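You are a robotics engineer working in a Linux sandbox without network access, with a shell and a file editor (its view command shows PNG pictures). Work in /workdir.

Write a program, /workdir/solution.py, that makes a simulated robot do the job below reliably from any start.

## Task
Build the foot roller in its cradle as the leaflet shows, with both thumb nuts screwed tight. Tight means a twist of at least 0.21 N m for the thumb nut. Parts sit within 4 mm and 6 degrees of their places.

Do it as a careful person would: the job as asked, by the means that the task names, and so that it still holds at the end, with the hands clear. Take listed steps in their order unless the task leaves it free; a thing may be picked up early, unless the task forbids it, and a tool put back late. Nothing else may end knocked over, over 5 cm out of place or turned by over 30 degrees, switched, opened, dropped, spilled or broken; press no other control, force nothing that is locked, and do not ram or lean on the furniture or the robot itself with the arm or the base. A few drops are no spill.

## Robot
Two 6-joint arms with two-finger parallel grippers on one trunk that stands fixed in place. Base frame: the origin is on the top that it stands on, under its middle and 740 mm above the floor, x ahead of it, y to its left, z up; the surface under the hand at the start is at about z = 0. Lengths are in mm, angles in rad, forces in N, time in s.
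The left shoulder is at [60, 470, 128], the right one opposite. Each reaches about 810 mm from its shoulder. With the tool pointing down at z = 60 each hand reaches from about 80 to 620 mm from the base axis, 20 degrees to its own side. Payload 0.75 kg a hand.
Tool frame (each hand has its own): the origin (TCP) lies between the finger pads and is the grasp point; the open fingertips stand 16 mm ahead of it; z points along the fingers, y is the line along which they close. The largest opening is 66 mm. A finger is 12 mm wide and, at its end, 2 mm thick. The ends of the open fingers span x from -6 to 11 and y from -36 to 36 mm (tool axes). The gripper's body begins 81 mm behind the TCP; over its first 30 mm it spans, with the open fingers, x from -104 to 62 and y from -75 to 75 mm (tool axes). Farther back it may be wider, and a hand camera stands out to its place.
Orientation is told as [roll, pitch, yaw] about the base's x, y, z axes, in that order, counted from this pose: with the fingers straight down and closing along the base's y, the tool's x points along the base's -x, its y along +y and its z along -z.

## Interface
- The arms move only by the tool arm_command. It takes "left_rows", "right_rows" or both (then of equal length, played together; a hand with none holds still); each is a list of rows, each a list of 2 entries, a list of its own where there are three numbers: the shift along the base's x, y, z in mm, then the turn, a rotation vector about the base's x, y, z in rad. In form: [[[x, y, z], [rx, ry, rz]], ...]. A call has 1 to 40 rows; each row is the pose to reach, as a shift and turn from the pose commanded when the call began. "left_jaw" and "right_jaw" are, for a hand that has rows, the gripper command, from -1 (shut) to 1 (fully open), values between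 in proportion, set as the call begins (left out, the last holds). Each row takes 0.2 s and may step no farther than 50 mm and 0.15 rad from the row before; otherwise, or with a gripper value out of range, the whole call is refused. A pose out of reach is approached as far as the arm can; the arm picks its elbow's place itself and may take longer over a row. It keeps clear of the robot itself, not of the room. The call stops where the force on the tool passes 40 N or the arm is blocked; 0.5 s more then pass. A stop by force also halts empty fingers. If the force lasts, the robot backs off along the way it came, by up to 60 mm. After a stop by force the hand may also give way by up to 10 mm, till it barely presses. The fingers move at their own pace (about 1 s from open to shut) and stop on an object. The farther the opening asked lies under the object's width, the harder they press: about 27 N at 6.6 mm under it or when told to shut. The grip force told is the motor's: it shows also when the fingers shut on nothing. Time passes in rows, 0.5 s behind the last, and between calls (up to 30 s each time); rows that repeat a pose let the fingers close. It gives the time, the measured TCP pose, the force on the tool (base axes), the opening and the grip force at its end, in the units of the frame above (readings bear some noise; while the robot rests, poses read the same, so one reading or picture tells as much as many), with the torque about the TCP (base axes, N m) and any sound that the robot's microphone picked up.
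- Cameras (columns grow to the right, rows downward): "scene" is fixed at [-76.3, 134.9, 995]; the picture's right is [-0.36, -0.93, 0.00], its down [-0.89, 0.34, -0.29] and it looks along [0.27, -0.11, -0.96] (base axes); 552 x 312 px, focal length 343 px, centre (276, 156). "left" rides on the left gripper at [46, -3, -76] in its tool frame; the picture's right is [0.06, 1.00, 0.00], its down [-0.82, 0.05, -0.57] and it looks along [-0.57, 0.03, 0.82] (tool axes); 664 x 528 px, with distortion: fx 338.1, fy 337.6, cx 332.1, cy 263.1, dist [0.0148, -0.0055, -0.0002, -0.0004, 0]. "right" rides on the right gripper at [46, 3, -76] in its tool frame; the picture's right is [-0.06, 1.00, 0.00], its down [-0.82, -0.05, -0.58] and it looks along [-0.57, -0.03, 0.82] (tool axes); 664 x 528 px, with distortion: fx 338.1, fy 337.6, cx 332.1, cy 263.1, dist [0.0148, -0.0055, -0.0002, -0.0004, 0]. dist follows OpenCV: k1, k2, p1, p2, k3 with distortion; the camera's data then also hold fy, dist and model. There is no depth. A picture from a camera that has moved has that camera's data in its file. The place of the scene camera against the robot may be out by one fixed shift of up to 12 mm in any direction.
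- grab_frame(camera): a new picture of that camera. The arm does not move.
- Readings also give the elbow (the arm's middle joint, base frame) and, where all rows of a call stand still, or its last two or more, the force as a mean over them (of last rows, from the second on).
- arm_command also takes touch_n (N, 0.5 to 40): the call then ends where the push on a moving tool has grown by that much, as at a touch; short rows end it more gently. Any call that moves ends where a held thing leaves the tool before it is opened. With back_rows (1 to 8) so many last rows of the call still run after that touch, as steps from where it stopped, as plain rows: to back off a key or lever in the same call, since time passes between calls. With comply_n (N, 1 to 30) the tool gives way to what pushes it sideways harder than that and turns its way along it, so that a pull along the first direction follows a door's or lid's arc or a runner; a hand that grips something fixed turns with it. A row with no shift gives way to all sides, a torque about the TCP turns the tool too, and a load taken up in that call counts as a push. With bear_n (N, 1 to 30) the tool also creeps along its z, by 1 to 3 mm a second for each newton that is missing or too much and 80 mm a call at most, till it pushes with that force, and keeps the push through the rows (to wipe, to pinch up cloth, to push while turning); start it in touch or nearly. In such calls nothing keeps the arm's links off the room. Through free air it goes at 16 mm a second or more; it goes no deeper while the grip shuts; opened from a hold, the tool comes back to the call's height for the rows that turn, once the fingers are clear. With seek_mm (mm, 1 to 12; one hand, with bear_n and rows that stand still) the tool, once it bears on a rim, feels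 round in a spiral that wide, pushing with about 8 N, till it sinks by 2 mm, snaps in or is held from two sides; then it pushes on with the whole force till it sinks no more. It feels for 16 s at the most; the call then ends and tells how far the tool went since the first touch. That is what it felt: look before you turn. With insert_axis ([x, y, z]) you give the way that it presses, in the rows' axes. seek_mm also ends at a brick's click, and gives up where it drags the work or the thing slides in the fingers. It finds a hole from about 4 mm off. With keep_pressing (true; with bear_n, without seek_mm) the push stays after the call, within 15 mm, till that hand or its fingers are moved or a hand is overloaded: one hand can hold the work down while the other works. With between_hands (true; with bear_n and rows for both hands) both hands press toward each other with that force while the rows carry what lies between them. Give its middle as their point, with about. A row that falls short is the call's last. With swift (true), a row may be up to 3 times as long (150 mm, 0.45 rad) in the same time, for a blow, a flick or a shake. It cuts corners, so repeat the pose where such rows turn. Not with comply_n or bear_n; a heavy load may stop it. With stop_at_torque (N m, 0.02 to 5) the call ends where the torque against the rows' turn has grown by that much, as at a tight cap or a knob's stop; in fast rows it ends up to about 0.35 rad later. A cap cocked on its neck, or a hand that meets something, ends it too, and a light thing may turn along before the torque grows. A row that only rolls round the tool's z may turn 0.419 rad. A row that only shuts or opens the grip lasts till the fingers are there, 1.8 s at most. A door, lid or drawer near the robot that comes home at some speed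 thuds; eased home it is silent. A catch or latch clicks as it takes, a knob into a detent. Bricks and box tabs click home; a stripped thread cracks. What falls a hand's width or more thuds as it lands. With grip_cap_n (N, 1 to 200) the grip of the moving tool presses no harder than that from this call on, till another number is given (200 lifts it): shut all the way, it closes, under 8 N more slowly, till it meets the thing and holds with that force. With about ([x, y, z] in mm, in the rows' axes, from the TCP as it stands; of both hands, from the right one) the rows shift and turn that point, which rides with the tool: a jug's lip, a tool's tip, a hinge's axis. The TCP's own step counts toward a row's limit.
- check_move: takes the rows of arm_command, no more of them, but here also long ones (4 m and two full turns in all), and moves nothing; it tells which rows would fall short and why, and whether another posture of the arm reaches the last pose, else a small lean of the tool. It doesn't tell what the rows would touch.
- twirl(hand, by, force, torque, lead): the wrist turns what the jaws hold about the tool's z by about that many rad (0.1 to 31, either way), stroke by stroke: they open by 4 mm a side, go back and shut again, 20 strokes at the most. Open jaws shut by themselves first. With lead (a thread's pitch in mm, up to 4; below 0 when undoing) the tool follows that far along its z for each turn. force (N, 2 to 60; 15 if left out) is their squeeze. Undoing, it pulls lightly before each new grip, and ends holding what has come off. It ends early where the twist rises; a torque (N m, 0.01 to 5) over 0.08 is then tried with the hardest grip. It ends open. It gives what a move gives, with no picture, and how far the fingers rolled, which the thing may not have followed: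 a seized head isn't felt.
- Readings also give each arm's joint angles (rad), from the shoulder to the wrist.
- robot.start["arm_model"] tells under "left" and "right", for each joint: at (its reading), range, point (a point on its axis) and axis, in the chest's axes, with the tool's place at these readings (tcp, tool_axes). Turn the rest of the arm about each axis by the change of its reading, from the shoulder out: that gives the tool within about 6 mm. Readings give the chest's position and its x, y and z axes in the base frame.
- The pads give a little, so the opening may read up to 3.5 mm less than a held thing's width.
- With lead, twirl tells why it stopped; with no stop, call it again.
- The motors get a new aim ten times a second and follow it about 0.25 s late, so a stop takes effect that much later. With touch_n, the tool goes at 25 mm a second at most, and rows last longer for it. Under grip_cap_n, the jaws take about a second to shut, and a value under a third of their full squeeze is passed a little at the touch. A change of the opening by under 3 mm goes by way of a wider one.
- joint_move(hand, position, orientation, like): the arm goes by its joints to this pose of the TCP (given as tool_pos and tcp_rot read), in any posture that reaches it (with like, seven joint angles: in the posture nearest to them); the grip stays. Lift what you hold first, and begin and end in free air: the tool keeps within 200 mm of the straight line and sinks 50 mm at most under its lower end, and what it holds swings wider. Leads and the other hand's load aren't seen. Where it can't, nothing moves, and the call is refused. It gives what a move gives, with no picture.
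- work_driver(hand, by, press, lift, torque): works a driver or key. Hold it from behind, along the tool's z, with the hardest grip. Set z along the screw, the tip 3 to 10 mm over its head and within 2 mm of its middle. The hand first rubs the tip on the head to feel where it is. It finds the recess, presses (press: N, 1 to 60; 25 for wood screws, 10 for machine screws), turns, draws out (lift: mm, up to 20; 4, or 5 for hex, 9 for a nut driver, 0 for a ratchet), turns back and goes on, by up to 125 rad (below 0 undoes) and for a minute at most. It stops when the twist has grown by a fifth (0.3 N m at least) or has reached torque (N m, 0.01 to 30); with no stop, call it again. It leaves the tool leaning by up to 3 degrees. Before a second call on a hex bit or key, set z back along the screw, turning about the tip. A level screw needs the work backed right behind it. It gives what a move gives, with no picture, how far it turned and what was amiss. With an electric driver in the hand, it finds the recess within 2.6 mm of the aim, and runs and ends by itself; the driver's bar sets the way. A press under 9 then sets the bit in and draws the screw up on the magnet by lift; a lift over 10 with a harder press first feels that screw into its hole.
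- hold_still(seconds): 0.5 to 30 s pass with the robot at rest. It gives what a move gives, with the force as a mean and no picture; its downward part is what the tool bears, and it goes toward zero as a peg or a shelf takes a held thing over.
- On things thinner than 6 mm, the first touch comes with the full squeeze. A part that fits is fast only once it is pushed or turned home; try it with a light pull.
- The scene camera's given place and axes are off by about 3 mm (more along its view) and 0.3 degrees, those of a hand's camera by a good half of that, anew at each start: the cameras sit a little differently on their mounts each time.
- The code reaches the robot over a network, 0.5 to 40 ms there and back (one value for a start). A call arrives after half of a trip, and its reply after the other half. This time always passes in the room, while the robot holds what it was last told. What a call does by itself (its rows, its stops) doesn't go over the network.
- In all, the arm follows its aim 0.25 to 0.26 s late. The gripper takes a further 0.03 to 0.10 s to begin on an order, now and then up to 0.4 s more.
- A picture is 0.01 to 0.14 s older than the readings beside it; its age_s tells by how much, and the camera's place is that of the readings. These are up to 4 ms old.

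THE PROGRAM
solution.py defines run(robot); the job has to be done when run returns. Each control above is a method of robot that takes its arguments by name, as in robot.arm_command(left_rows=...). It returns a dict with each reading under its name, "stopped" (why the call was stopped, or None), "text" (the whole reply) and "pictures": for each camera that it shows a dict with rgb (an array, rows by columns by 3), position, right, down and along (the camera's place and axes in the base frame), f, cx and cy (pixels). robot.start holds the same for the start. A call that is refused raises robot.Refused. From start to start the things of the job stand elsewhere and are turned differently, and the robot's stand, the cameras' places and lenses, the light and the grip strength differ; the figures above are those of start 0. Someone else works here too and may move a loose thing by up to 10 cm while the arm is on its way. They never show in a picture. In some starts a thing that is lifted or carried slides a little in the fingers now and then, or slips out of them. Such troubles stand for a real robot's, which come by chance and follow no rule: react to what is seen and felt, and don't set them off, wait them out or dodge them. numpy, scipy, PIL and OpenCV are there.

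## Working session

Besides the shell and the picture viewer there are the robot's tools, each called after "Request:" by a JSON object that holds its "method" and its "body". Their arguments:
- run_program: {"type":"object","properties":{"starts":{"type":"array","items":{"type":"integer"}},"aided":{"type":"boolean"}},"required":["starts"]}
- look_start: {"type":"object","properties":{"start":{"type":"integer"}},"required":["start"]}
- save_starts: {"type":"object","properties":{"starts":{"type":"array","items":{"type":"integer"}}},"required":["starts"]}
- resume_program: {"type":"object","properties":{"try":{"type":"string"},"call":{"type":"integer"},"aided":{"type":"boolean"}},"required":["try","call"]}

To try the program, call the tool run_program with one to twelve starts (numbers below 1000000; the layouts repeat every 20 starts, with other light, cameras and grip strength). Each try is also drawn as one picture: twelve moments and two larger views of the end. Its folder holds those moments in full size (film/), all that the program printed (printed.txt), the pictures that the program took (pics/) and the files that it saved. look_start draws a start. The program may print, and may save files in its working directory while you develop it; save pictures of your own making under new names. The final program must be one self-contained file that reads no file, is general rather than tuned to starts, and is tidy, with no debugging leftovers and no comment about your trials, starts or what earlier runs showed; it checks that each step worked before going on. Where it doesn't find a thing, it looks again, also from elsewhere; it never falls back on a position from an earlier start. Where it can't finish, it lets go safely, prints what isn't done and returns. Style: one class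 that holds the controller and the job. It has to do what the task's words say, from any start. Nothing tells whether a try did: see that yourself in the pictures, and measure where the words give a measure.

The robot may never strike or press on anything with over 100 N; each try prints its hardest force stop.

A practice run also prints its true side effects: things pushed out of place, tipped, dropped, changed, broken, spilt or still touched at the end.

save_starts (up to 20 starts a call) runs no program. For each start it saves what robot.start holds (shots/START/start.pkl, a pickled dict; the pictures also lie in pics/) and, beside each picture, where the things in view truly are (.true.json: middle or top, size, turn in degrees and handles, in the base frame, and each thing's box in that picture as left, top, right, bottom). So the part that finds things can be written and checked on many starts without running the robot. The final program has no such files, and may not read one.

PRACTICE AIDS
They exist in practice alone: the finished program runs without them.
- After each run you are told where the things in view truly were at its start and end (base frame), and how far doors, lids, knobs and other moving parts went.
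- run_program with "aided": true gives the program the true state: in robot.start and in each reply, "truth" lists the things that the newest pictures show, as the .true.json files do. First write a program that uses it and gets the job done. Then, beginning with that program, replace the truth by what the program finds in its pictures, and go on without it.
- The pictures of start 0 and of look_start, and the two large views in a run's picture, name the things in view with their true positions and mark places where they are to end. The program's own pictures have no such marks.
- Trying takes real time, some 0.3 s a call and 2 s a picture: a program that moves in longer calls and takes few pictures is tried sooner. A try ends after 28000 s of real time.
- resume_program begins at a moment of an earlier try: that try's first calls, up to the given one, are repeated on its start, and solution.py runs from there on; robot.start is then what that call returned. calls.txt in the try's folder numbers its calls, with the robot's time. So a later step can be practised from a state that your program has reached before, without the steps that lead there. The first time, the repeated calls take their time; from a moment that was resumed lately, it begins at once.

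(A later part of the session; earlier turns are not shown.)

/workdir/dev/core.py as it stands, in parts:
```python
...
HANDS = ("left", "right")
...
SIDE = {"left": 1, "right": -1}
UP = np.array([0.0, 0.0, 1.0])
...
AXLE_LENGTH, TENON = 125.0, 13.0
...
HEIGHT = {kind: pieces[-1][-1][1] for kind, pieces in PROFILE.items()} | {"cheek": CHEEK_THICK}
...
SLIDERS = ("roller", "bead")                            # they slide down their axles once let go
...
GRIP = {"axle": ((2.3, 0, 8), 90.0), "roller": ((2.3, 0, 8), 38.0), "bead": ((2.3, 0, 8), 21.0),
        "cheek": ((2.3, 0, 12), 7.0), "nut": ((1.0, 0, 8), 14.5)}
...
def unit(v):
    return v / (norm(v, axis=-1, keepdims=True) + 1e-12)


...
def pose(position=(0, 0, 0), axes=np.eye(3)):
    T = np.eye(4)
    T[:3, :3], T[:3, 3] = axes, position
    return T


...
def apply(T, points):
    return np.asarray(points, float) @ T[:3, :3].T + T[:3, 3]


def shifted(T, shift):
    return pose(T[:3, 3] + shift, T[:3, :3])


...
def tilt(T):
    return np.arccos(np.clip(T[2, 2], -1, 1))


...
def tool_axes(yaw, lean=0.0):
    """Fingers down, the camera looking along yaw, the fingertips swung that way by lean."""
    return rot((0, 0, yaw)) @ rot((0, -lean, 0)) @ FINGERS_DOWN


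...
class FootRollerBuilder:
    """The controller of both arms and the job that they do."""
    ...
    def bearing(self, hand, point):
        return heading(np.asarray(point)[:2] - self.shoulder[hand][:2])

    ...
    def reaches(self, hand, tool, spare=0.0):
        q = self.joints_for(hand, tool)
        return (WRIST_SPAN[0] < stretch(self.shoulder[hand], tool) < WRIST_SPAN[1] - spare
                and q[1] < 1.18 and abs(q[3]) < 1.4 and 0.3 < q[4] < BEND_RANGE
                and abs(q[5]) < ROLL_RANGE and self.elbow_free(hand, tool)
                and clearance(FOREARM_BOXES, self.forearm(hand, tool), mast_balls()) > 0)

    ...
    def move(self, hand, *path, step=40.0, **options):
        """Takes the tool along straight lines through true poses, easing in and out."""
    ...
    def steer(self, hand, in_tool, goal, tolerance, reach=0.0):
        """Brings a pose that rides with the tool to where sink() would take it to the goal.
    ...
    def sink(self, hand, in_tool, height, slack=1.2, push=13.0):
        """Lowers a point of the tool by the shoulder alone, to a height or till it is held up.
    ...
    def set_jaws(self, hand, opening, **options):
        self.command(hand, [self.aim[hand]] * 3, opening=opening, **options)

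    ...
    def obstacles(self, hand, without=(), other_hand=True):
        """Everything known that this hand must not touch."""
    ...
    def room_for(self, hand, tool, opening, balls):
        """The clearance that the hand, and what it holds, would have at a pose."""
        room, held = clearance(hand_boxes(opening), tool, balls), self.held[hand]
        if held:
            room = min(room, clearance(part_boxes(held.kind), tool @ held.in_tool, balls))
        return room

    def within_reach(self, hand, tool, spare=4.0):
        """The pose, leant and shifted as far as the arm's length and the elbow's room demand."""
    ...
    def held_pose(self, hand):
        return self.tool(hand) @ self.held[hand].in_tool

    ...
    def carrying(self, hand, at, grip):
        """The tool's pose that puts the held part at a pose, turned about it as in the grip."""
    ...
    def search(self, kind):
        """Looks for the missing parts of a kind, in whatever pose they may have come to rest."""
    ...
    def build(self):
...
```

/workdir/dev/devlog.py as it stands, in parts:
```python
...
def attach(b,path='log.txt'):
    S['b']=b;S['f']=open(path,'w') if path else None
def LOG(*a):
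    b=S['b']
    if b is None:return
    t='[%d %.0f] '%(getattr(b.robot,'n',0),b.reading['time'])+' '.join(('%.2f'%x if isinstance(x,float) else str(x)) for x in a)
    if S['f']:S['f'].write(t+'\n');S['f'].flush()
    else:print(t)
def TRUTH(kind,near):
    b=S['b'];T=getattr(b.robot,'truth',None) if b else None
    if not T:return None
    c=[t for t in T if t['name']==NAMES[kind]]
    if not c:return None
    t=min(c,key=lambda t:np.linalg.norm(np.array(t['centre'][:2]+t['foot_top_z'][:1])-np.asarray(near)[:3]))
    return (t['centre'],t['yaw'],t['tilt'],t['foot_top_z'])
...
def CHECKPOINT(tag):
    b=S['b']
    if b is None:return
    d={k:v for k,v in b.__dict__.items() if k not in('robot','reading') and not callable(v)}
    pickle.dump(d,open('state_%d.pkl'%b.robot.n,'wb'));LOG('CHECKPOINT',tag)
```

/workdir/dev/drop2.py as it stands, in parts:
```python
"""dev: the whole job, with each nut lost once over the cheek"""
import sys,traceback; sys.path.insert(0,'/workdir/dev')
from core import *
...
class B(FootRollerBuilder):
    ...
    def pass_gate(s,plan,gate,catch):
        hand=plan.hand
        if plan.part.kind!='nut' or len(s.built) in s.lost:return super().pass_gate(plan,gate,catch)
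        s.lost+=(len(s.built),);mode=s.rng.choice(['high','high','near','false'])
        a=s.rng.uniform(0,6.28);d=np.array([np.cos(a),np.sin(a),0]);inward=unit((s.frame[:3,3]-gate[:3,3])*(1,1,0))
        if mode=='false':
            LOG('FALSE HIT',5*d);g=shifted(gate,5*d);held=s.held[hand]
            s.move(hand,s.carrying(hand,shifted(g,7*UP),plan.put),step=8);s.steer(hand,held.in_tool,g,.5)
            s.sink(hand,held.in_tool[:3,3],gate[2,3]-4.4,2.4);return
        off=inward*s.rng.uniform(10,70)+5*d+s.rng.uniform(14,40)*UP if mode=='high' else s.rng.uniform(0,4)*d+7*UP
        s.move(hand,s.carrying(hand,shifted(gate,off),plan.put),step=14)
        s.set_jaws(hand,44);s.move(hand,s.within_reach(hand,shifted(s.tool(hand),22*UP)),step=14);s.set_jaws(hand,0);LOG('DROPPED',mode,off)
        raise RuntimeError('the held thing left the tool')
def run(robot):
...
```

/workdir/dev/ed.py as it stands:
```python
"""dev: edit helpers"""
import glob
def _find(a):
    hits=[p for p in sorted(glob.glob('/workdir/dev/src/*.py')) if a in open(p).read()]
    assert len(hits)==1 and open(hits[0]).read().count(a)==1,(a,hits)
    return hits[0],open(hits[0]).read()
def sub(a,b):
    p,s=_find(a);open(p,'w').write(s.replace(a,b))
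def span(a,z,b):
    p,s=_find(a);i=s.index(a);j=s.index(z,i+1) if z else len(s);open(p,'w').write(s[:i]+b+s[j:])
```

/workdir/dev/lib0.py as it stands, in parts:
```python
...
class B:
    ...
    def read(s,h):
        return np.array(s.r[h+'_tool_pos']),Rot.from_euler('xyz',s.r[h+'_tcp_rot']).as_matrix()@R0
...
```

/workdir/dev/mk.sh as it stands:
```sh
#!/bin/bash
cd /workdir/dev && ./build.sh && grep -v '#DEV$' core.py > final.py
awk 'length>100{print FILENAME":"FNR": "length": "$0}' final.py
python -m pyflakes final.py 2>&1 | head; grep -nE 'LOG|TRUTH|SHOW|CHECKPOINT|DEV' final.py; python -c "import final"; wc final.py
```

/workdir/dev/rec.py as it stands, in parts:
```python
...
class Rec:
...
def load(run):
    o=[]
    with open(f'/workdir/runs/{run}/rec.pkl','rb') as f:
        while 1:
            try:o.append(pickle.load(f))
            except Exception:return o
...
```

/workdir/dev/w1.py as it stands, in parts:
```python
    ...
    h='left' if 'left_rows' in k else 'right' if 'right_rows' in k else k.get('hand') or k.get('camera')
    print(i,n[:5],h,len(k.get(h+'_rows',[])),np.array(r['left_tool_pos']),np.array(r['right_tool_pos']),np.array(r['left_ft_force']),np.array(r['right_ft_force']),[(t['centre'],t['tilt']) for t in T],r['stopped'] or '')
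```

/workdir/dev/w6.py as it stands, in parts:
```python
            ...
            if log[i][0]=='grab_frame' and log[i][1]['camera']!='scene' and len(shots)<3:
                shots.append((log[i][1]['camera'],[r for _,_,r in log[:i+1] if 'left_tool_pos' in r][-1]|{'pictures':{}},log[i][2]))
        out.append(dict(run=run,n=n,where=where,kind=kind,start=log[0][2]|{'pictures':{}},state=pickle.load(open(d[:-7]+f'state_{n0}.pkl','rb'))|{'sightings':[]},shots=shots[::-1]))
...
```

```bash
cd /workdir/dev && cat > drop3.py <<'E'
"""dev: the whole job, with axles pushed into a lean and a nut lost over the cheek"""
import sys,traceback; sys.path.insert(0,'/workdir/dev')
from core import *
from rec import *
import devlog
from devlog import LOG,TRUTH
class B(FootRollerBuilder):
    lost=();refused=False
    def lower_in(s,plan,place):
        f=super().lower_in(plan,place);hand=plan.hand;kind=plan.part.kind
        if kind in SLIDERS and place[2]>40:
            a=s.rng.uniform(0,6.28);d=np.array([np.cos(a),np.sin(a),0])
            z=s.held_pose(hand)[2,3]+HEIGHT[kind]*.7;off=1.2+4.7*(z-19)/119
            p=s.held[hand].in_tool@pose(HEIGHT[kind]*.7*UP)
            s.steer(hand,p,shifted(s.tool(hand)@p,d*off),1.0)
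            LOG('LEANT',d*off,TRUTH('axle',apply(s.frame,place)))
        return f
    def pass_gate(s,plan,gate,*a):
        hand=plan.hand
        if plan.part.kind=='cheek' and not s.refused:
            s.refused=True
            LOG('AXLES',[TRUTH('axle',p.pose[:3,3])[::2] for p in s.built[:3]])
            if s.rng.random()<.3:raise RuntimeError('FAKE refusal')
        if plan.part.kind!='nut' or s.lost or len(s.built)!=s.which:return super().pass_gate(plan,gate,*a)
        s.lost+=(len(s.built),);mode=s.rng.choice(['high','high','near','false'])
        a=s.rng.uniform(0,6.28);d=np.array([np.cos(a),np.sin(a),0]);inward=unit((s.frame[:3,3]-gate[:3,3])*(1,1,0))
        if mode=='false':
            LOG('FALSE HIT',5*d);g=shifted(gate,5*d);held=s.held[hand]
            s.move(hand,s.carrying(hand,shifted(g,7*UP),plan.put),step=8);s.steer(hand,held.in_tool,g,.5)
            s.sink(hand,held.in_tool[:3,3],gate[2,3]-4.4,2.4);return
        off=inward*s.rng.uniform(10,70)+5*d+s.rng.uniform(14,40)*UP if mode=='high' else s.rng.uniform(0,4)*d+7*UP
        s.move(hand,s.carrying(hand,shifted(gate,off),plan.put),step=14)
        s.set_jaws(hand,44);s.move(hand,s.within_reach(hand,shifted(s.tool(hand),22*UP)),step=14);s.set_jaws(hand,0);LOG('DROPPED',mode,off)
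        raise RuntimeError('the held thing left the tool')
def run(robot):
    b=B(Rec(robot));devlog.attach(b)
    b.rng=np.random.default_rng(int(abs(robot.start['left_ft_force'][0])*100+robot.start['left_tool_pos'][0]*10))
    b.which=11+b.rng.integers(2)
    try:b.build()
    except Exception as e:
        LOG('CRASH',traceback.format_exc());print('CRASH',repr(e))
E
cat > w8.py <<'E'
# dry check: reach and routes for straighten_axles on all recorded layouts
import glob,pickle,re
from core import *
from rec import *
seen=set()
for d in sorted(glob.glob('/workdir/runs/02[02]*/log.txt'))+sorted(glob.glob('/workdir/runs/017*/log.txt')):
    m=re.search(r'\[(\d+) \d+\] CHECKPOINT cheek',open(d).read())
    if not m:continue
    st=pickle.load(open(d[:-7]+f'state_{m[1]}.pkl','rb'))
    with open(d[:-7]+'rec.pkl','rb') as f:start=pickle.load(f)[2]
    class R:pass
    R.start=start;b=FootRollerBuilder(R);b.__dict__.update(st);b.built=b.built[:-1]
    key=int(d.split('start')[1].split('/')[0])%20
    if key in seen:continue
    seen.add(key);out=[]
    pads=GRIP['cheek'][0]
    for axle in b.built[:3]:
        top = apply(axle.pose, (AXLE_LENGTH - 6) * UP)
        hand = min(HANDS, key=lambda hand: norm(top - b.shoulder[hand]))
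        for turn in (0.3, 1.7):
            axes = tool_axes(b.bearing(hand, top) + SIDE[hand] * turn)
            axes = b.within_reach(hand, pose(top + 45 * UP, axes))[:3, :3]
            tool = pose(top - axes @ pads, axes)
            balls=b.obstacles(hand,other_hand=False)
            out.append('%s %d%d lean%.2f room %.0f/%.0f'%(hand[0],b.reaches(hand,tool),b.reaches(hand,shifted(tool,30*UP)),np.pi-tilt(tool),b.room_for(hand,tool,26,balls),b.room_for(hand,shifted(tool,30*UP),26,balls)))
    print(key,b.frame[:2,3].round(),out)
E
python w8.py
```

```text
16 [332. -24.] ['r 11 lean0.00 room 3/19', 'r 11 lean0.00 room 3/19', 'r 11 lean0.00 room 3/22', 'r 11 lean0.00 room 3/22', 'l 11 lean0.00 room 3/19', 'l 11 lean0.00 room 3/19']
3 [176. -71.] ['r 11 lean0.00 room 3/22', 'r 11 lean0.00 room 3/17', 'r 11 lean0.00 room 3/22', 'r 11 lean0.00 room 3/22', 'r 11 lean0.00 room 3/22', 'r 11 lean0.00 room 3/17']
4 [278.  32.] ['r 11 lean0.00 room 3/20', 'r 11 lean0.00 room 3/18', 'l 11 lean0.00 room 3/22', 'l 11 lean0.00 room 3/22', 'l 11 lean0.00 room 3/20', 'l 11 lean0.00 room 3/18']
6 [333. -19.] ['r 11 lean0.00 room 3/18', 'r 11 lean0.00 room 3/19', 'r 11 lean0.00 room 3/22', 'r 11 lean0.00 room 3/22', 'l 11 lean0.00 room 3/19', 'l 11 lean0.00 room 3/18']
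7 [283.  31.] ['r 11 lean0.00 room 3/20', 'r 11 lean0.00 room 3/18', 'l 11 lean0.00 room 3/22', 'l 11 lean0.00 room 3/22', 'l 11 lean0.00 room 3/19', 'l 11 lean0.00 room 3/18']
8 [281.  32.] ['r 11 lean0.00 room 3/20', 'r 11 lean0.00 room 3/18', 'l 11 lean0.00 room 3/22', 'l 11 lean0.00 room 3/22', 'l 11 lean0.00 room 3/19', 'l 11 lean0.00 room 3/18']
9 [280.  32.] ['r 11 lean0.00 room 3/20', 'r 11 lean0.00 room 3/18', 'l 11 lean0.00 room 3/22', 'l 11 lean0.00 room 3/22', 'l 11 lean0.00 room 3/19', 'l 11 lean0.00 room 3/18']
10 [334. -20.] ['r 11 lean0.00 room 3/18', 'r 11 lean0.00 room 3/19', 'r 11 lean0.00 room 3/22', 'r 11 lean0.00 room 3/22', 'l 11 lean0.00 room 3/19', 'l 11 lean0.00 room 3/18']
11 [280.  29.] ['r 11 lean0.00 room 3/20', 'r 11 lean0.00 room 3/18', 'l 11 lean0.00 room 3/22', 'l 11 lean0.00 room 3/22', 'l 11 lean0.00 room 3/19', 'l 11 lean0.00 room 3/18']
12 [231. -17.] ['r 11 lean0.00 room 3/21', 'r 11 lean0.00 room 3/17', 'r 11 lean0.00 room 3/22', 'r 11 lean0.00 room 3/22', 'l 11 lean0.00 room 3/21', 'l 11 lean0.00 room 3/17']
15 [327. -19.] ['r 11 lean0.00 room 3/19', 'r 11 lean0.00 room 3/19', 'r 11 lean0.00 room 3/22', 'r 11 lean0.00 room 3/22', 'l 11 lean0.00 room 3/19', 'l 11 lean0.00 room 3/18']
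0 [285.  33.] ['r 11 lean0.00 room 3/20', 'r 11 lean0.00 room 3/18', 'l 11 lean0.00 room 3/22', 'l 11 lean0.00 room 3/22', 'l 11 lean0.00 room 3/19', 'l 11 lean0.00 room 3/18']
13 [283.  29.] ['r 11 lean0.00 room 3/20', 'r 11 lean0.00 room 3/18', 'l 11 lean0.00 room 3/22', 'l 11 lean0.00 room 3/22', 'l 11 lean0.00 room 3/19', 'l 11 lean0.00 room 3/18']
5 [280.  29.] ['r 11 lean0.00 room 3/20', 'r 11 lean0.00 room 3/18', 'l 11 lean0.00 room 3/22', 'l 11 lean0.00 room 3/22', 'l 11 lean0.00 room 3/19', 'l 11 lean0.00 room 3/18']
14 [275.  30.] ['r 11 lean0.00 room 3/20', 'r 11 lean0.00 room 3/18', 'l 11 lean0.00 room 3/22', 'l 11 lean0.00 room 3/22', 'l 11 lean0.00 room 3/20', 'l 11 lean0.00 room 3/18']
1 [274.  32.] ['r 11 lean0.00 room 3/20', 'r 11 lean0.00 room 3/18', 'l 11 lean0.00 room 3/22', 'l 11 lean0.00 room 3/22', 'l 11 lean0.00 room 3/20', 'l 11 lean0.00 room 3/18']
2 [326. -17.] ['r 11 lean0.00 room 3/19', 'r 11 lean0.00 room 3/19', 'r 11 lean0.00 room 3/22', 'r 11 lean0.00 room 3/22', 'l 11 lean0.00 room 3/19', 'l 11 lean0.00 room 3/18']
```

```bash
cd /workdir/dev && python -c "
from ed import *
sub('(AXLE_LENGTH - 6) * UP)\n            hand','(AXLE_LENGTH - 4.5) * UP)\n            hand')" && ./mk.sh && cp core.py core023.py && cp drop3.py ../solution.py
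```

```text
python3.13: No module named pyflakes
 1993 11784 95686 final.py
```

Request:
{"method": "run_program", "body": {"starts": [104,105,106,107,108,109,110,111,112,114,117,119], "aided": true}}

```text
start 104: the program ran to its end; ended at 857 s after 566 calls; force stops 0; side effects: none; picture: runs/023_start104/film.png
truly, at the start (base frame, mm): upper cheek middle [381.0, -119.0, 7.0], turned -78.0 degrees; axle middle [386.0, 376.0, 69.0], turned -122.0 degrees; axle middle [362.0, 338.0, 69.0], turned -122.0 degrees; axle middle [338.0, 300.0, 69.0], turned -122.0 degrees; ribbed roller middle [235.0, 419.0, 25.0], turned -30.0 degrees; ribbed roller middle [90.0, 265.0, 25.0], turned 173.0 degrees; ribbed roller middle [191.0, 187.0, 25.0], turned -171.0 degrees; ribbed roller middle [513.0, 395.0, 25.0], turned -74.0 degrees; fluted bead middle [201.0, 6.0, 16.0], turned -19.0 degrees; fluted bead middle [289.0, -208.0, 16.0], turned -118.0 degrees; fluted bead middle [254.0, -139.0, 16.0], turned 162.0 degrees; thumb nut middle [120.0, 130.0, 11.0], turned 9.0 degrees; thumb nut middle [286.0, -359.0, 11.0], turned -106.0 degrees; roller frame middle [280.0, 30.0, 81.0], turned -90.0 degrees; roller leaflet middle [541.0, -50.0, 133.0], turned -90.0 degrees; axle holder middle [362.0, 338.0, 18.0], turned -122.0 degrees
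truly, at the end (base frame, mm): upper cheek middle [280.0, 30.0, 133.0], turned -90.0 degrees; axle middle [279.0, 30.0, 76.0], turned 95.0 degrees; axle middle [280.0, 76.0, 76.0], turned -174.0 degrees; ribbed roller middle [279.0, 77.0, 100.0], turned -109.0 degrees; ribbed roller middle [279.0, -16.0, 100.0], turned 139.0 degrees; ribbed roller middle [279.0, -17.0, 51.0], turned 166.0 degrees; ribbed roller middle [279.0, 77.0, 51.0], turned -152.0 degrees; fluted bead middle [279.0, 29.0, 42.0], turned 46.0 degrees; fluted bead middle [279.0, 29.0, 75.0], turned -85.0 degrees; fluted bead middle [279.0, 29.0, 108.0], turned 137.0 degrees; thumb nut middle [280.0, 113.0, 150.0], turned -32.0 degrees; thumb nut middle [280.0, -53.0, 150.0], turned -62.0 degrees; axle holder middle [354.0, 342.0, 18.0], turned -121.0 degrees; roller frame middle [280.0, 30.0, 81.0], turned -90.0 degrees
The foot roller is built and both thumb nuts are tight.

start 105: the program ran to its end; ended at 453 s after 336 calls; force stops 0; side effects: none; picture: runs/023_start105/film.png
truly, at the start (base frame, mm): upper cheek middle [416.0, -297.0, 7.0], turned -167.0 degrees; axle middle [410.0, 311.0, 69.0], turned -96.0 degrees; axle middle [405.0, 266.0, 69.0], turned -96.0 degrees; axle middle [401.0, 221.0, 69.0], turned -96.0 degrees; ribbed roller middle [370.0, 109.0, 25.0], turned -180.0 degrees; ribbed roller middle [157.0, 220.0, 25.0], turned 115.0 degrees; ribbed roller middle [328.0, 218.0, 25.0], turned -72.0 degrees; ribbed roller middle [290.0, 397.0, 25.0], turned -150.0 degrees; fluted bead middle [359.0, -137.0, 16.0], turned -62.0 degrees; fluted bead middle [407.0, 22.0, 16.0], turned -23.0 degrees; fluted bead middle [21.0, -179.0, 16.0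], turned -34.0 degrees; roller frame middle [280.0, 30.0, 81.0], turned -90.0 degrees; roller leaflet middle [565.0, 59.0, 133.0], turned -87.0 degrees; axle holder middle [406.0, 266.0, 18.0], turned -96.0 degrees
truly, at the end (base frame, mm): upper cheek middle [416.0, -297.0, 7.0], turned -167.0 degrees; axle middle [270.0, 76.0, 79.0], turned -154.0 degrees; axle middle [268.0, 30.0, 79.0], turned -102.0 degrees; axle middle [269.0, -16.0, 79.0], turned -103.0 degrees; ribbed roller middle [267.0, 76.0, 103.0], turned 88.0 degrees; ribbed roller middle [274.0, -16.0, 54.0], turned 94.0 degrees; ribbed roller middle [265.0, -15.0, 102.0], turned -150.0 degrees; ribbed roller middle [275.0, 75.0, 54.0], turned 139.0 degrees; fluted bead middle [359.0, -137.0, 16.0], turned -62.0 degrees; fluted bead middle [275.0, 30.0, 46.0], turned -56.0 degrees; fluted bead middle [268.0, 30.0, 78.0], turned -51.0 degrees; thumb nut middle [172.0, -278.0, 11.0], turned -46.0 degrees; thumb nut middle [221.0, -216.0, 11.0], turned 0.0 degrees; axle holder middle [398.0, 269.0, 18.0], turned -96.0 degrees; roller frame middle [269.0, 30.0, 84.0], turned -90.0 degrees
Not done (the frame no longer stands upright in its cradle). Still to be fitted: bead, bead, cheek, nut, nut.

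start 106: the program ran to its end; ended at 1097 s after 716 calls; force stops 1, the hardest at 45 N; side effects: none; picture: runs/023_start106/film.png
truly, at the start (base frame, mm): upper cheek middle [437.0, -430.0, 7.0], turned 31.0 degrees; axle middle [404.0, 297.0, 69.0], turned -80.0 degrees; axle middle [412.0, 253.0, 69.0], turned -80.0 degrees; axle middle [421.0, 208.0, 69.0], turned -80.0 degrees; ribbed roller middle [174.0, 101.0, 25.0], turned 146.0 degrees; ribbed roller middle [409.0, 128.0, 25.0], turned -162.0 degrees; ribbed roller middle [526.0, 343.0, 25.0], turned -106.0 degrees; ribbed roller middle [249.0, 281.0, 25.0], turned 26.0 degrees; fluted bead middle [443.0, -6.0, 16.0], turned -25.0 degrees; fluted bead middle [207.0, -401.0, 16.0], turned 133.0 degrees; fluted bead middle [433.0, -224.0, 16.0], turned 35.0 degrees; thumb nut middle [58.0, -110.0, 11.0], turned -136.0 degrees; thumb nut middle [314.0, -283.0, 11.0], turned -10.0 degrees; roller frame middle [330.0, -20.0, 81.0], turned -90.0 degrees; axle holder middle [412.0, 253.0, 18.0], turned -80.0 degrees; roller leaflet middle [603.0, -117.0, 133.0], turned -96.0 degrees
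truly, at the end (base frame, mm): upper cheek middle [331.0, -19.0, 133.0], turned 90.0 degrees; axle middle [330.0, -19.0, 76.0], turned -126.0 degrees; axle middle [331.0, 27.0, 76.0], turned -141.0 degrees; ribbed roller middle [330.0, -65.0, 51.0], turned 160.0 degrees; ribbed roller middle [330.0, 27.0, 100.0], turned 154.0 degrees; ribbed roller middle [330.0, 27.0, 51.0], turned -14.0 degrees; thumb nut middle [330.0, 63.0, 150.0], turned 71.0 degrees; thumb nut middle [330.0, -103.0, 150.0], turned -127.0 degrees; axle holder middle [407.0, 255.0, 18.0], turned -79.0 degrees; roller leaflet middle [603.0, -117.0, 133.0], turned -96.0 degrees; roller frame middle [330.0, -20.0, 81.0], turned -90.0 degrees
The foot roller is built and both thumb nuts are tight.

start 107: the program ran to its end; ended at 1034 s after 682 calls; force stops 0; side effects: none; picture: runs/023_start107/film.png
truly, at the start (base frame, mm): upper cheek middle [393.0, -199.0, 7.0], turned -109.0 degrees; axle middle [370.0, 323.0, 69.0], turned -113.0 degrees; axle middle [353.0, 281.0, 69.0], turned -113.0 degrees; axle middle [335.0, 240.0, 69.0], turned -113.0 degrees; ribbed roller middle [463.0, 320.0, 25.0], turned 133.0 degrees; ribbed roller middle [230.0, 299.0, 25.0], turned 120.0 degrees; ribbed roller middle [397.0, 70.0, 25.0], turned -129.0 degrees; fluted bead middle [292.0, -166.0, 16.0], turned -89.0 degrees; fluted bead middle [187.0, -235.0, 16.0], turned 64.0 degrees; fluted bead middle [262.0, -369.0, 16.0], turned 79.0 degrees; thumb nut middle [175.0, -355.0, 11.0], turned 81.0 degrees; thumb nut middle [187.0, -134.0, 11.0], turned 51.0 degrees; roller frame middle [280.0, 30.0, 81.0], turned -90.0 degrees; axle holder middle [353.0, 282.0,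 18.0], turned -113.0 degrees; roller leaflet middle [566.0, 16.0, 133.0], turned -88.0 degrees
truly, at the end (base frame, mm): upper cheek middle [280.0, 31.0, 133.0], turned -90.0 degrees; axle middle [280.0, 77.0, 76.0], turned -169.0 degrees; axle middle [280.0, 30.0, 76.0], turned -80.0 degrees; ribbed roller middle [280.0, -15.0, 100.0], turned -61.0 degrees; ribbed roller middle [281.0, 77.0, 100.0], turned 51.0 degrees; ribbed roller middle [280.0, -16.0, 51.0], turned 77.0 degrees; ribbed roller middle [281.0, 77.0, 51.0], turned -175.0 degrees; fluted bead middle [281.0, 30.0, 42.0], turned -52.0 degrees; fluted bead middle [281.0, 30.0, 75.0], turned 66.0 degrees; fluted bead middle [281.0, 30.0, 108.0], turned 102.0 degrees; thumb nut middle [280.0, 113.0, 150.0], turned 92.0 degrees; thumb nut middle [280.0, -53.0, 150.0], turned 32.0 degrees; axle holder middle [344.0, 286.0, 18.0], turned -113.0 degrees; roller frame middle [280.0, 30.0, 81.0], turned -90.0 degrees
The foot roller is built and both thumb nuts are tight.

start 108: the program ran to its end; ended at 963 s after 679 calls; force stops 0; side effects: none; picture: runs/023_start108/film.png
truly, at the start (base frame, mm): upper cheek middle [382.0, -230.0, 7.0], turned 90.0 degrees; axle middle [387.0, 352.0, 69.0], turned -94.0 degrees; axle middle [384.0, 307.0, 69.0], turned -94.0 degrees; axle middle [381.0, 262.0, 69.0], turned -94.0 degrees; ribbed roller middle [375.0, 116.0, 25.0], turned 174.0 degrees; ribbed roller middle [256.0, 220.0, 25.0], turned -54.0 degrees; ribbed roller middle [102.0, 91.0, 25.0], turned -87.0 degrees; fluted bead middle [389.0, -26.0, 16.0], turned -9.0 degrees; fluted bead middle [217.0, -192.0, 16.0], turned 65.0 degrees; fluted bead middle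 [272.0, -324.0, 16.0], turned -108.0 degrees; thumb nut middle [499.0, -306.0, 11.0], turned -106.0 degrees; thumb nut middle [155.0, -295.0, 11.0], turned 177.0 degrees; roller frame middle [280.0, 30.0, 81.0], turned -90.0 degrees; roller leaflet middle [567.0, 52.0, 133.0], turned -87.0 degrees; axle holder middle [384.0, 307.0, 18.0], turned -94.0 degrees
truly, at the end (base frame, mm): upper cheek middle [280.0, 31.0, 133.0], turned 90.0 degrees; axle middle [280.0, 77.0, 76.0], turned -170.0 degrees; axle middle [280.0, 30.0, 76.0], turned -101.0 degrees; ribbed roller middle [279.0, 77.0, 100.0], turned 119.0 degrees; ribbed roller middle [279.0, 77.0, 51.0], turned 101.0 degrees; ribbed roller middle [281.0, -15.0, 51.0], turned -82.0 degrees; fluted bead middle [281.0, 30.0, 42.0], turned -66.0 degrees; fluted bead middle [281.0, 31.0, 75.0], turned 103.0 degrees; thumb nut middle [280.0, -53.0, 150.0], turned -67.0 degrees; thumb nut middle [280.0, 113.0, 150.0], turned 150.0 degrees; axle holder middle [378.0, 310.0, 18.0], turned -95.0 degrees; roller frame middle [280.0, 30.0, 81.0], turned -90.0 degrees
The foot roller is built and both thumb nuts are tight.

start 109: the program ran to its end; ended at 875 s after 593 calls; force stops 0; side effects: none; picture: runs/023_start109/film.png
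truly, at the start (base frame, mm): upper cheek middle [393.0, -276.0, 7.0], turned -89.0 degrees; axle middle [378.0, 307.0, 69.0], turned -100.0 degrees; axle middle [370.0, 262.0, 69.0], turned -100.0 degrees; axle middle [362.0, 218.0, 69.0], turned -100.0 degrees; ribbed roller middle [142.0, 109.0, 25.0], turned 179.0 degrees; ribbed roller middle [257.0, 213.0, 25.0], turned -30.0 degrees; ribbed roller middle [391.0, 121.0, 25.0], turned 141.0 degrees; ribbed roller middle [195.0, 309.0, 25.0], turned -121.0 degrees; fluted bead middle [136.0, 25.0, 16.0], turned 81.0 degrees; fluted bead middle [213.0, -246.0, 16.0], turned -83.0 degrees; fluted bead middle [389.0, -61.0, 16.0], turned -113.0 degrees; thumb nut middle [14.0, -231.0, 11.0], turned -39.0 degrees; thumb nut middle [200.0, -188.0, 11.0], turned -68.0 degrees; roller frame middle [280.0, 30.0, 81.0], turned -90.0 degrees; roller leaflet middle [569.0, 30.0, 133.0], turned -90.0 degrees; axle holder middle [370.0, 262.0, 18.0], turned -100.0 degrees
truly, at the end (base frame, mm): upper cheek middle [279.0, 31.0, 133.0], turned -90.0 degrees; axle middle [279.0, 77.0, 76.0], turned -157.0 degrees; axle middle [280.0, 31.0, 76.0], turned -100.0 degrees; ribbed roller middle [279.0, 77.0, 51.0], turned 168.0 degrees; ribbed roller middle [279.0, 77.0, 100.0], turned -72.0 degrees; ribbed roller middle [280.0, -15.0, 51.0], turned 101.0 degrees; fluted bead middle [280.0, 32.0, 42.0], turned 75.0 degrees; fluted bead middle [280.0, 32.0, 75.0], turned -45.0 degrees; thumb nut middle [280.0, -53.0, 150.0], turned -68.0 degrees; thumb nut middle [280.0, 113.0, 150.0], turned -145.0 degrees; axle holder middle [365.0, 264.0, 18.0], turned -100.0 degrees; roller frame middle [280.0, 30.0, 81.0], turned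 -90.0 degrees
The foot roller is built and both thumb nuts are tight.

start 110: the program ran to its end; ended at 1323 s after 887 calls; force stops 0; side effects: none; picture: runs/023_start110/film.png
truly, at the start (base frame, mm): upper cheek middle [473.0, -303.0, 7.0], turned 1.0 degrees; axle middle [358.0, 263.0, 69.0], turned -63.0 degrees; axle middle [378.0, 223.0, 69.0], turned -63.0 degrees; axle middle [399.0, 183.0, 69.0], turned -63.0 degrees; ribbed roller middle [313.0, 378.0, 25.0], turned -147.0 degrees; ribbed roller middle [208.0, 129.0, 25.0], turned -24.0 degrees; ribbed roller middle [483.0, 407.0, 25.0], turned -142.0 degrees; ribbed roller middle [409.0, 52.0, 25.0], turned 15.0 degrees; fluted bead middle [344.0, -219.0, 16.0], turned 105.0 degrees; fluted bead middle [253.0, -393.0, 16.0], turned 95.0 degrees; fluted bead middle [470.0, -2.0, 16.0], turned -179.0 degrees; thumb nut middle [232.0, -240.0, 11.0], turned 157.0 degrees; thumb nut middle [158.0, -28.0, 11.0], turned 143.0 degrees; roller frame middle [330.0, -20.0, 81.0], turned -90.0 degrees; axle holder middle [378.0, 223.0, 18.0], turned -63.0 degrees; roller leaflet middle [621.0, -15.0, 133.0], turned -90.0 degrees
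truly, at the end (base frame, mm): upper cheek middle [329.0, -20.0, 133.0], turned 90.0 degrees; axle middle [329.0, -20.0, 76.0], turned -102.0 degrees; axle middle [329.0, 26.0, 76.0], turned -120.0 degrees; ribbed roller middle [329.0, 26.0, 51.0], turned 129.0 degrees; ribbed roller middle [330.0, -66.0, 51.0], turned -21.0 degrees; ribbed roller middle [329.0, 25.0, 100.0], turned -99.0 degrees; fluted bead middle [329.0, -21.0, 75.0], turned 152.0 degrees; fluted bead middle [329.0, -21.0, 42.0], turned 168.0 degrees; thumb nut middle [330.0, 64.0, 150.0], turned 44.0 degrees; thumb nut middle [330.0, -102.0, 150.0], turned 168.0 degrees; axle holder middle [374.0, 226.0, 18.0], turned -62.0 degrees; roller frame middle [330.0, -19.0, 81.0], turned -90.0 degrees
The foot roller is built and both thumb nuts are tight.

start 111: the program ran to its end; ended at 1027 s after 706 calls; force stops 0; side effects: none; picture: runs/023_start111/film.png
truly, at the start (base frame, mm): upper cheek middle [390.0, -286.0, 7.0], turned -65.0 degrees; axle middle [416.0, 323.0, 69.0], turned -97.0 degrees; axle middle [410.0, 279.0, 69.0], turned -97.0 degrees; axle middle [405.0, 234.0, 69.0], turned -97.0 degrees; ribbed roller middle [207.0, 447.0, 25.0], turned 59.0 degrees; ribbed roller middle [353.0, -59.0, 25.0], turned 2.0 degrees; ribbed roller middle [423.0, 104.0, 25.0], turned 114.0 degrees; ribbed roller middle [356.0, 147.0, 25.0], turned -110.0 degrees; fluted bead middle [403.0, 42.0, 16.0], turned 5.0 degrees; fluted bead middle [76.0, -203.0, 16.0], turned -33.0 degrees; fluted bead middle [245.0, -304.0, 16.0], turned -65.0 degrees; thumb nut middle [206.0, 139.0, 11.0], turned 170.0 degrees; thumb nut middle [269.0, -198.0, 11.0], turned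 53.0 degrees; roller frame middle [280.0, 30.0, 81.0], turned -90.0 degrees; roller leaflet middle [572.0, 42.0, 133.0], turned -89.0 degrees; axle holder middle [410.0, 279.0, 18.0], turned -97.0 degrees
truly, at the end (base frame, mm): upper cheek middle [281.0, 30.0, 133.0], turned -90.0 degrees; axle middle [280.0, 76.0, 76.0], turned -166.0 degrees; axle middle [280.0, 31.0, 76.0], turned -101.0 degrees; ribbed roller middle [281.0, -16.0, 51.0], turned -16.0 degrees; ribbed roller middle [281.0, 77.0, 51.0], turned 76.0 degrees; ribbed roller middle [281.0, 77.0, 100.0], turned 166.0 degrees; fluted bead middle [281.0, 31.0, 42.0], turned -30.0 degrees; fluted bead middle [281.0, 31.0, 75.0], turned -47.0 degrees; fluted bead middle [281.0, 31.0, 108.0], turned -16.0 degrees; thumb nut middle [280.0, 113.0, 150.0], turned -123.0 degrees; thumb nut middle [280.0, -53.0, 150.0], turned 109.0 degrees; axle holder middle [403.0, 283.0, 18.0], turned -98.0 degrees; roller frame middle [280.0, 30.0, 81.0], turned -90.0 degrees
The foot roller is built and both thumb nuts are tight.

start 112: the program ran to its end; ended at 924 s after 622 calls; force stops 0; side effects: none; picture: runs/023_start112/film.png
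truly, at the start (base frame, mm): upper cheek middle [328.0, -381.0, 7.0], turned 170.0 degrees; axle middle [311.0, 197.0, 69.0], turned -86.0 degrees; axle middle [314.0, 152.0, 69.0], turned -86.0 degrees; axle middle [317.0, 107.0, 69.0], turned -86.0 degrees; ribbed roller middle [105.0, -33.0, 25.0], turned 17.0 degrees; ribbed roller middle [122.0, 115.0, 25.0], turned 101.0 degrees; ribbed roller middle [263.0, 354.0, 25.0], turned 178.0 degrees; ribbed roller middle [169.0, 225.0, 25.0], turned -63.0 degrees; fluted bead middle [324.0, -155.0, 16.0], turned -141.0 degrees; fluted bead middle [71.0, -213.0, 16.0], turned 30.0 degrees; fluted bead middle [380.0, -67.0, 16.0], turned 73.0 degrees; thumb nut middle [252.0, -290.0, 11.0], turned 136.0 degrees; thumb nut middle [402.0, -256.0, 11.0], turned 7.0 degrees; roller frame middle [230.0, -20.0, 81.0], turned -90.0 degrees; axle holder middle [314.0, 152.0, 18.0], turned -86.0 degrees; roller leaflet middle [521.0, -7.0, 133.0], turned -89.0 degrees
truly, at the end (base frame, mm): upper cheek middle [231.0, -20.0, 133.0], turned -90.0 degrees; axle middle [230.0, -66.0, 76.0], turned -124.0 degrees; axle middle [231.0, 26.0, 76.0], turned -100.0 degrees; axle middle [230.0, -20.0, 76.0], turned -101.0 degrees; ribbed roller middle [230.0, -66.0, 51.0], turned 32.0 degrees; ribbed roller middle [230.0, 25.0, 51.0], turned 92.0 degrees; ribbed roller middle [231.0, 25.0, 100.0], turned 131.0 degrees; ribbed roller middle [231.0, -66.0, 100.0], turned -69.0 degrees; fluted bead middle [230.0, -21.0, 75.0], turned -96.0 degrees; fluted bead middle [230.0, -21.0, 42.0], turned 29.0 degrees; fluted bead middle [230.0, -20.0, 108.0], turned 98.0 degrees; thumb nut middle [230.0, -103.0, 150.0], turned 164.0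 degrees; thumb nut middle [230.0, 63.0, 150.0], turned 43.0 degrees; axle holder middle [310.0, 156.0, 18.0], turned -86.0 degrees
The foot roller is built and both thumb nuts are tight.

start 114: the program ran to its end; ended at 1103 s after 790 calls; force stops 0; side effects: none; picture: runs/023_start114/film.png
truly, at the start (base frame, mm): upper cheek middle [368.0, -283.0, 7.0], turned -77.0 degrees; axle middle [369.0, 241.0, 69.0], turned -85.0 degrees; axle middle [373.0, 197.0, 69.0], turned -85.0 degrees; axle middle [377.0, 152.0, 69.0], turned -85.0 degrees; ribbed roller middle [297.0, 257.0, 25.0], turned 80.0 degrees; ribbed roller middle [303.0, 442.0, 25.0], turned -12.0 degrees; ribbed roller middle [226.0, 261.0, 25.0], turned -155.0 degrees; ribbed roller middle [190.0, 109.0, 25.0], turned 160.0 degrees; fluted bead middle [108.0, -239.0, 16.0], turned -144.0 degrees; fluted bead middle [187.0, -127.0, 16.0], turned -152.0 degrees; fluted bead middle [560.0, -201.0, 16.0], turned 109.0 degrees; thumb nut middle [278.0, -177.0, 11.0], turned 0.0 degrees; thumb nut middle [368.0, -62.0, 11.0], turned -176.0 degrees; axle holder middle [373.0, 197.0, 18.0], turned -85.0 degrees; roller frame middle [280.0, 30.0, 81.0], turned -90.0 degrees; roller leaflet middle [567.0, 103.0, 133.0], turned -87.0 degrees
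truly, at the end (base frame, mm): upper cheek middle [281.0, 31.0, 133.0], turned -90.0 degrees; axle middle [281.0, 76.0, 76.0], turned -124.0 degrees; axle middle [280.0, 30.0, 76.0], turned -101.0 degrees; ribbed roller middle [280.0, -16.0, 100.0], turned 5.0 degrees; ribbed roller middle [280.0, -16.0, 51.0], turned -83.0 degrees; ribbed roller middle [281.0, 76.0, 51.0], turned 164.0 degrees; ribbed roller middle [281.0, 77.0, 100.0], turned -138.0 degrees; fluted bead middle [281.0, 30.0, 75.0], turned 140.0 degrees; fluted bead middle [280.0, 30.0, 42.0], turned -132.0 degrees; fluted bead middle [280.0, 30.0, 108.0], turned -94.0 degrees; thumb nut middle [280.0, -53.0, 150.0], turned 25.0 degrees; thumb nut middle [280.0, 113.0, 150.0], turned -34.0 degrees; axle holder middle [366.0, 202.0, 18.0], turned -86.0 degrees; roller leaflet middle [567.0, 103.0, 133.0], turned -87.0 degrees; roller frame middle [280.0, 30.0, 81.0], turned -90.0 degrees
The foot roller is built and both thumb nuts are tight.

start 117: the program ran to its end; ended at 1026 s after 677 calls; force stops 0; side effects: none; picture: runs/023_start117/film.png
truly, at the start (base frame, mm): upper cheek middle [277.0, -409.0, 7.0], turned 53.0 degrees; axle middle [289.0, 264.0, 69.0], turned -93.0 degrees; axle middle [287.0, 219.0, 69.0], turned -93.0 degrees; axle middle [285.0, 174.0, 69.0], turned -93.0 degrees; ribbed roller middle [87.0, 292.0, 25.0], turned 118.0 degrees; ribbed roller middle [4.0, 227.0, 25.0], turned -98.0 degrees; ribbed roller middle [243.0, -160.0, 25.0], turned -82.0 degrees; ribbed roller middle [313.0, -76.0, 25.0], turned 15.0 degrees; fluted bead middle [84.0, 86.0, 16.0], turned 45.0 degrees; fluted bead middle [301.0, -244.0, 16.0], turned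 -10.0 degrees; fluted bead middle [135.0, -308.0, 16.0], turned -103.0 degrees; thumb nut middle [-54.0, -247.0, 11.0], turned 157.0 degrees; thumb nut middle [90.0, -168.0, 11.0], turned 131.0 degrees; axle holder middle [287.0, 219.0, 18.0], turned -93.0 degrees
truly, at the end (base frame, mm): upper cheek middle [179.0, 31.0, 133.0], turned 90.0 degrees; axle middle [180.0, 77.0, 76.0], turned -141.0 degrees; axle middle [179.0, 31.0, 76.0], turned -103.0 degrees; axle middle [180.0, -15.0, 76.0], turned -102.0 degrees; ribbed roller middle [180.0, 77.0, 51.0], turned 105.0 degrees; ribbed roller middle [179.0, -14.0, 51.0], turned -87.0 degrees; ribbed roller middle [180.0, 77.0, 100.0], turned -46.0 degrees; ribbed roller middle [180.0, -14.0, 100.0], turned 46.0 degrees; fluted bead middle [179.0, 31.0, 75.0], turned -16.0 degrees; fluted bead middle [179.0, 32.0, 42.0], turned 34.0 degrees; fluted bead middle [180.0, 31.0, 108.0], turned 142.0 degrees; thumb nut middle [180.0, -53.0, 150.0], turned 135.0 degrees; thumb nut middle [180.0, 113.0, 150.0], turned -24.0 degrees; axle holder middle [282.0, 226.0, 18.0], turned -93.0 degrees
The foot roller is built and both thumb nuts are tight.

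start 119: the program ran to its end; ended at 877 s after 601 calls; force stops 0; side effects: none; picture: runs/023_start119/film.png
truly, at the start (base frame, mm): upper cheek middle [396.0, -175.0, 7.0], turned -84.0 degrees; axle middle [424.0, 301.0, 69.0], turned -89.0 degrees; axle middle [424.0, 256.0, 69.0], turned -89.0 degrees; axle middle [425.0, 211.0, 69.0], turned -89.0 degrees; ribbed roller middle [153.0, 14.0, 25.0], turned 163.0 degrees; ribbed roller middle [265.0, 355.0, 25.0], turned 34.0 degrees; ribbed roller middle [221.0, 236.0, 25.0], turned 179.0 degrees; ribbed roller middle [417.0, 117.0, 25.0], turned 89.0 degrees; fluted bead middle [184.0, 118.0, 16.0], turned -162.0 degrees; fluted bead middle [220.0, -176.0, 16.0], turned 95.0 degrees; fluted bead middle [153.0, -215.0, 16.0], turned -57.0 degrees; thumb nut middle [276.0, -227.0, 11.0], turned 38.0 degrees; thumb nut middle [493.0, -331.0, 11.0], turned 28.0 degrees; roller frame middle [280.0, 30.0, 81.0], turned -90.0 degrees; axle holder middle [424.0, 256.0, 18.0], turned -89.0 degrees; roller leaflet middle [569.0, -5.0, 133.0], turned -91.0 degrees
truly, at the end (base frame, mm): upper cheek middle [280.0, 31.0, 133.0], turned -90.0 degrees; axle middle [280.0, 76.0, 76.0], turned -161.0 degrees; axle middle [280.0, 30.0, 76.0], turned -101.0 degrees; ribbed roller middle [279.0, -15.0, 51.0], turned 169.0 degrees; ribbed roller middle [280.0, 76.0, 51.0], turned -22.0 degrees; ribbed roller middle [279.0, -15.0, 100.0], turned 144.0 degrees; ribbed roller middle [280.0, 76.0, 100.0], turned 106.0 degrees; fluted bead middle [281.0, 30.0, 42.0], turned -97.0 degrees; fluted bead middle [281.0, 31.0, 108.0], turned 131.0 degrees; fluted bead middle [281.0, 30.0,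 75.0], turned -35.0 degrees; thumb nut middle [280.0, -53.0, 150.0], turned 63.0 degrees; thumb nut middle [280.0, 113.0, 150.0], turned -173.0 degrees; axle holder middle [417.0, 258.0, 18.0], turned -90.0 degrees; roller frame middle [280.0, 30.0, 81.0], turned -90.0 degrees
The foot roller is built and both thumb nuts are tight.
```

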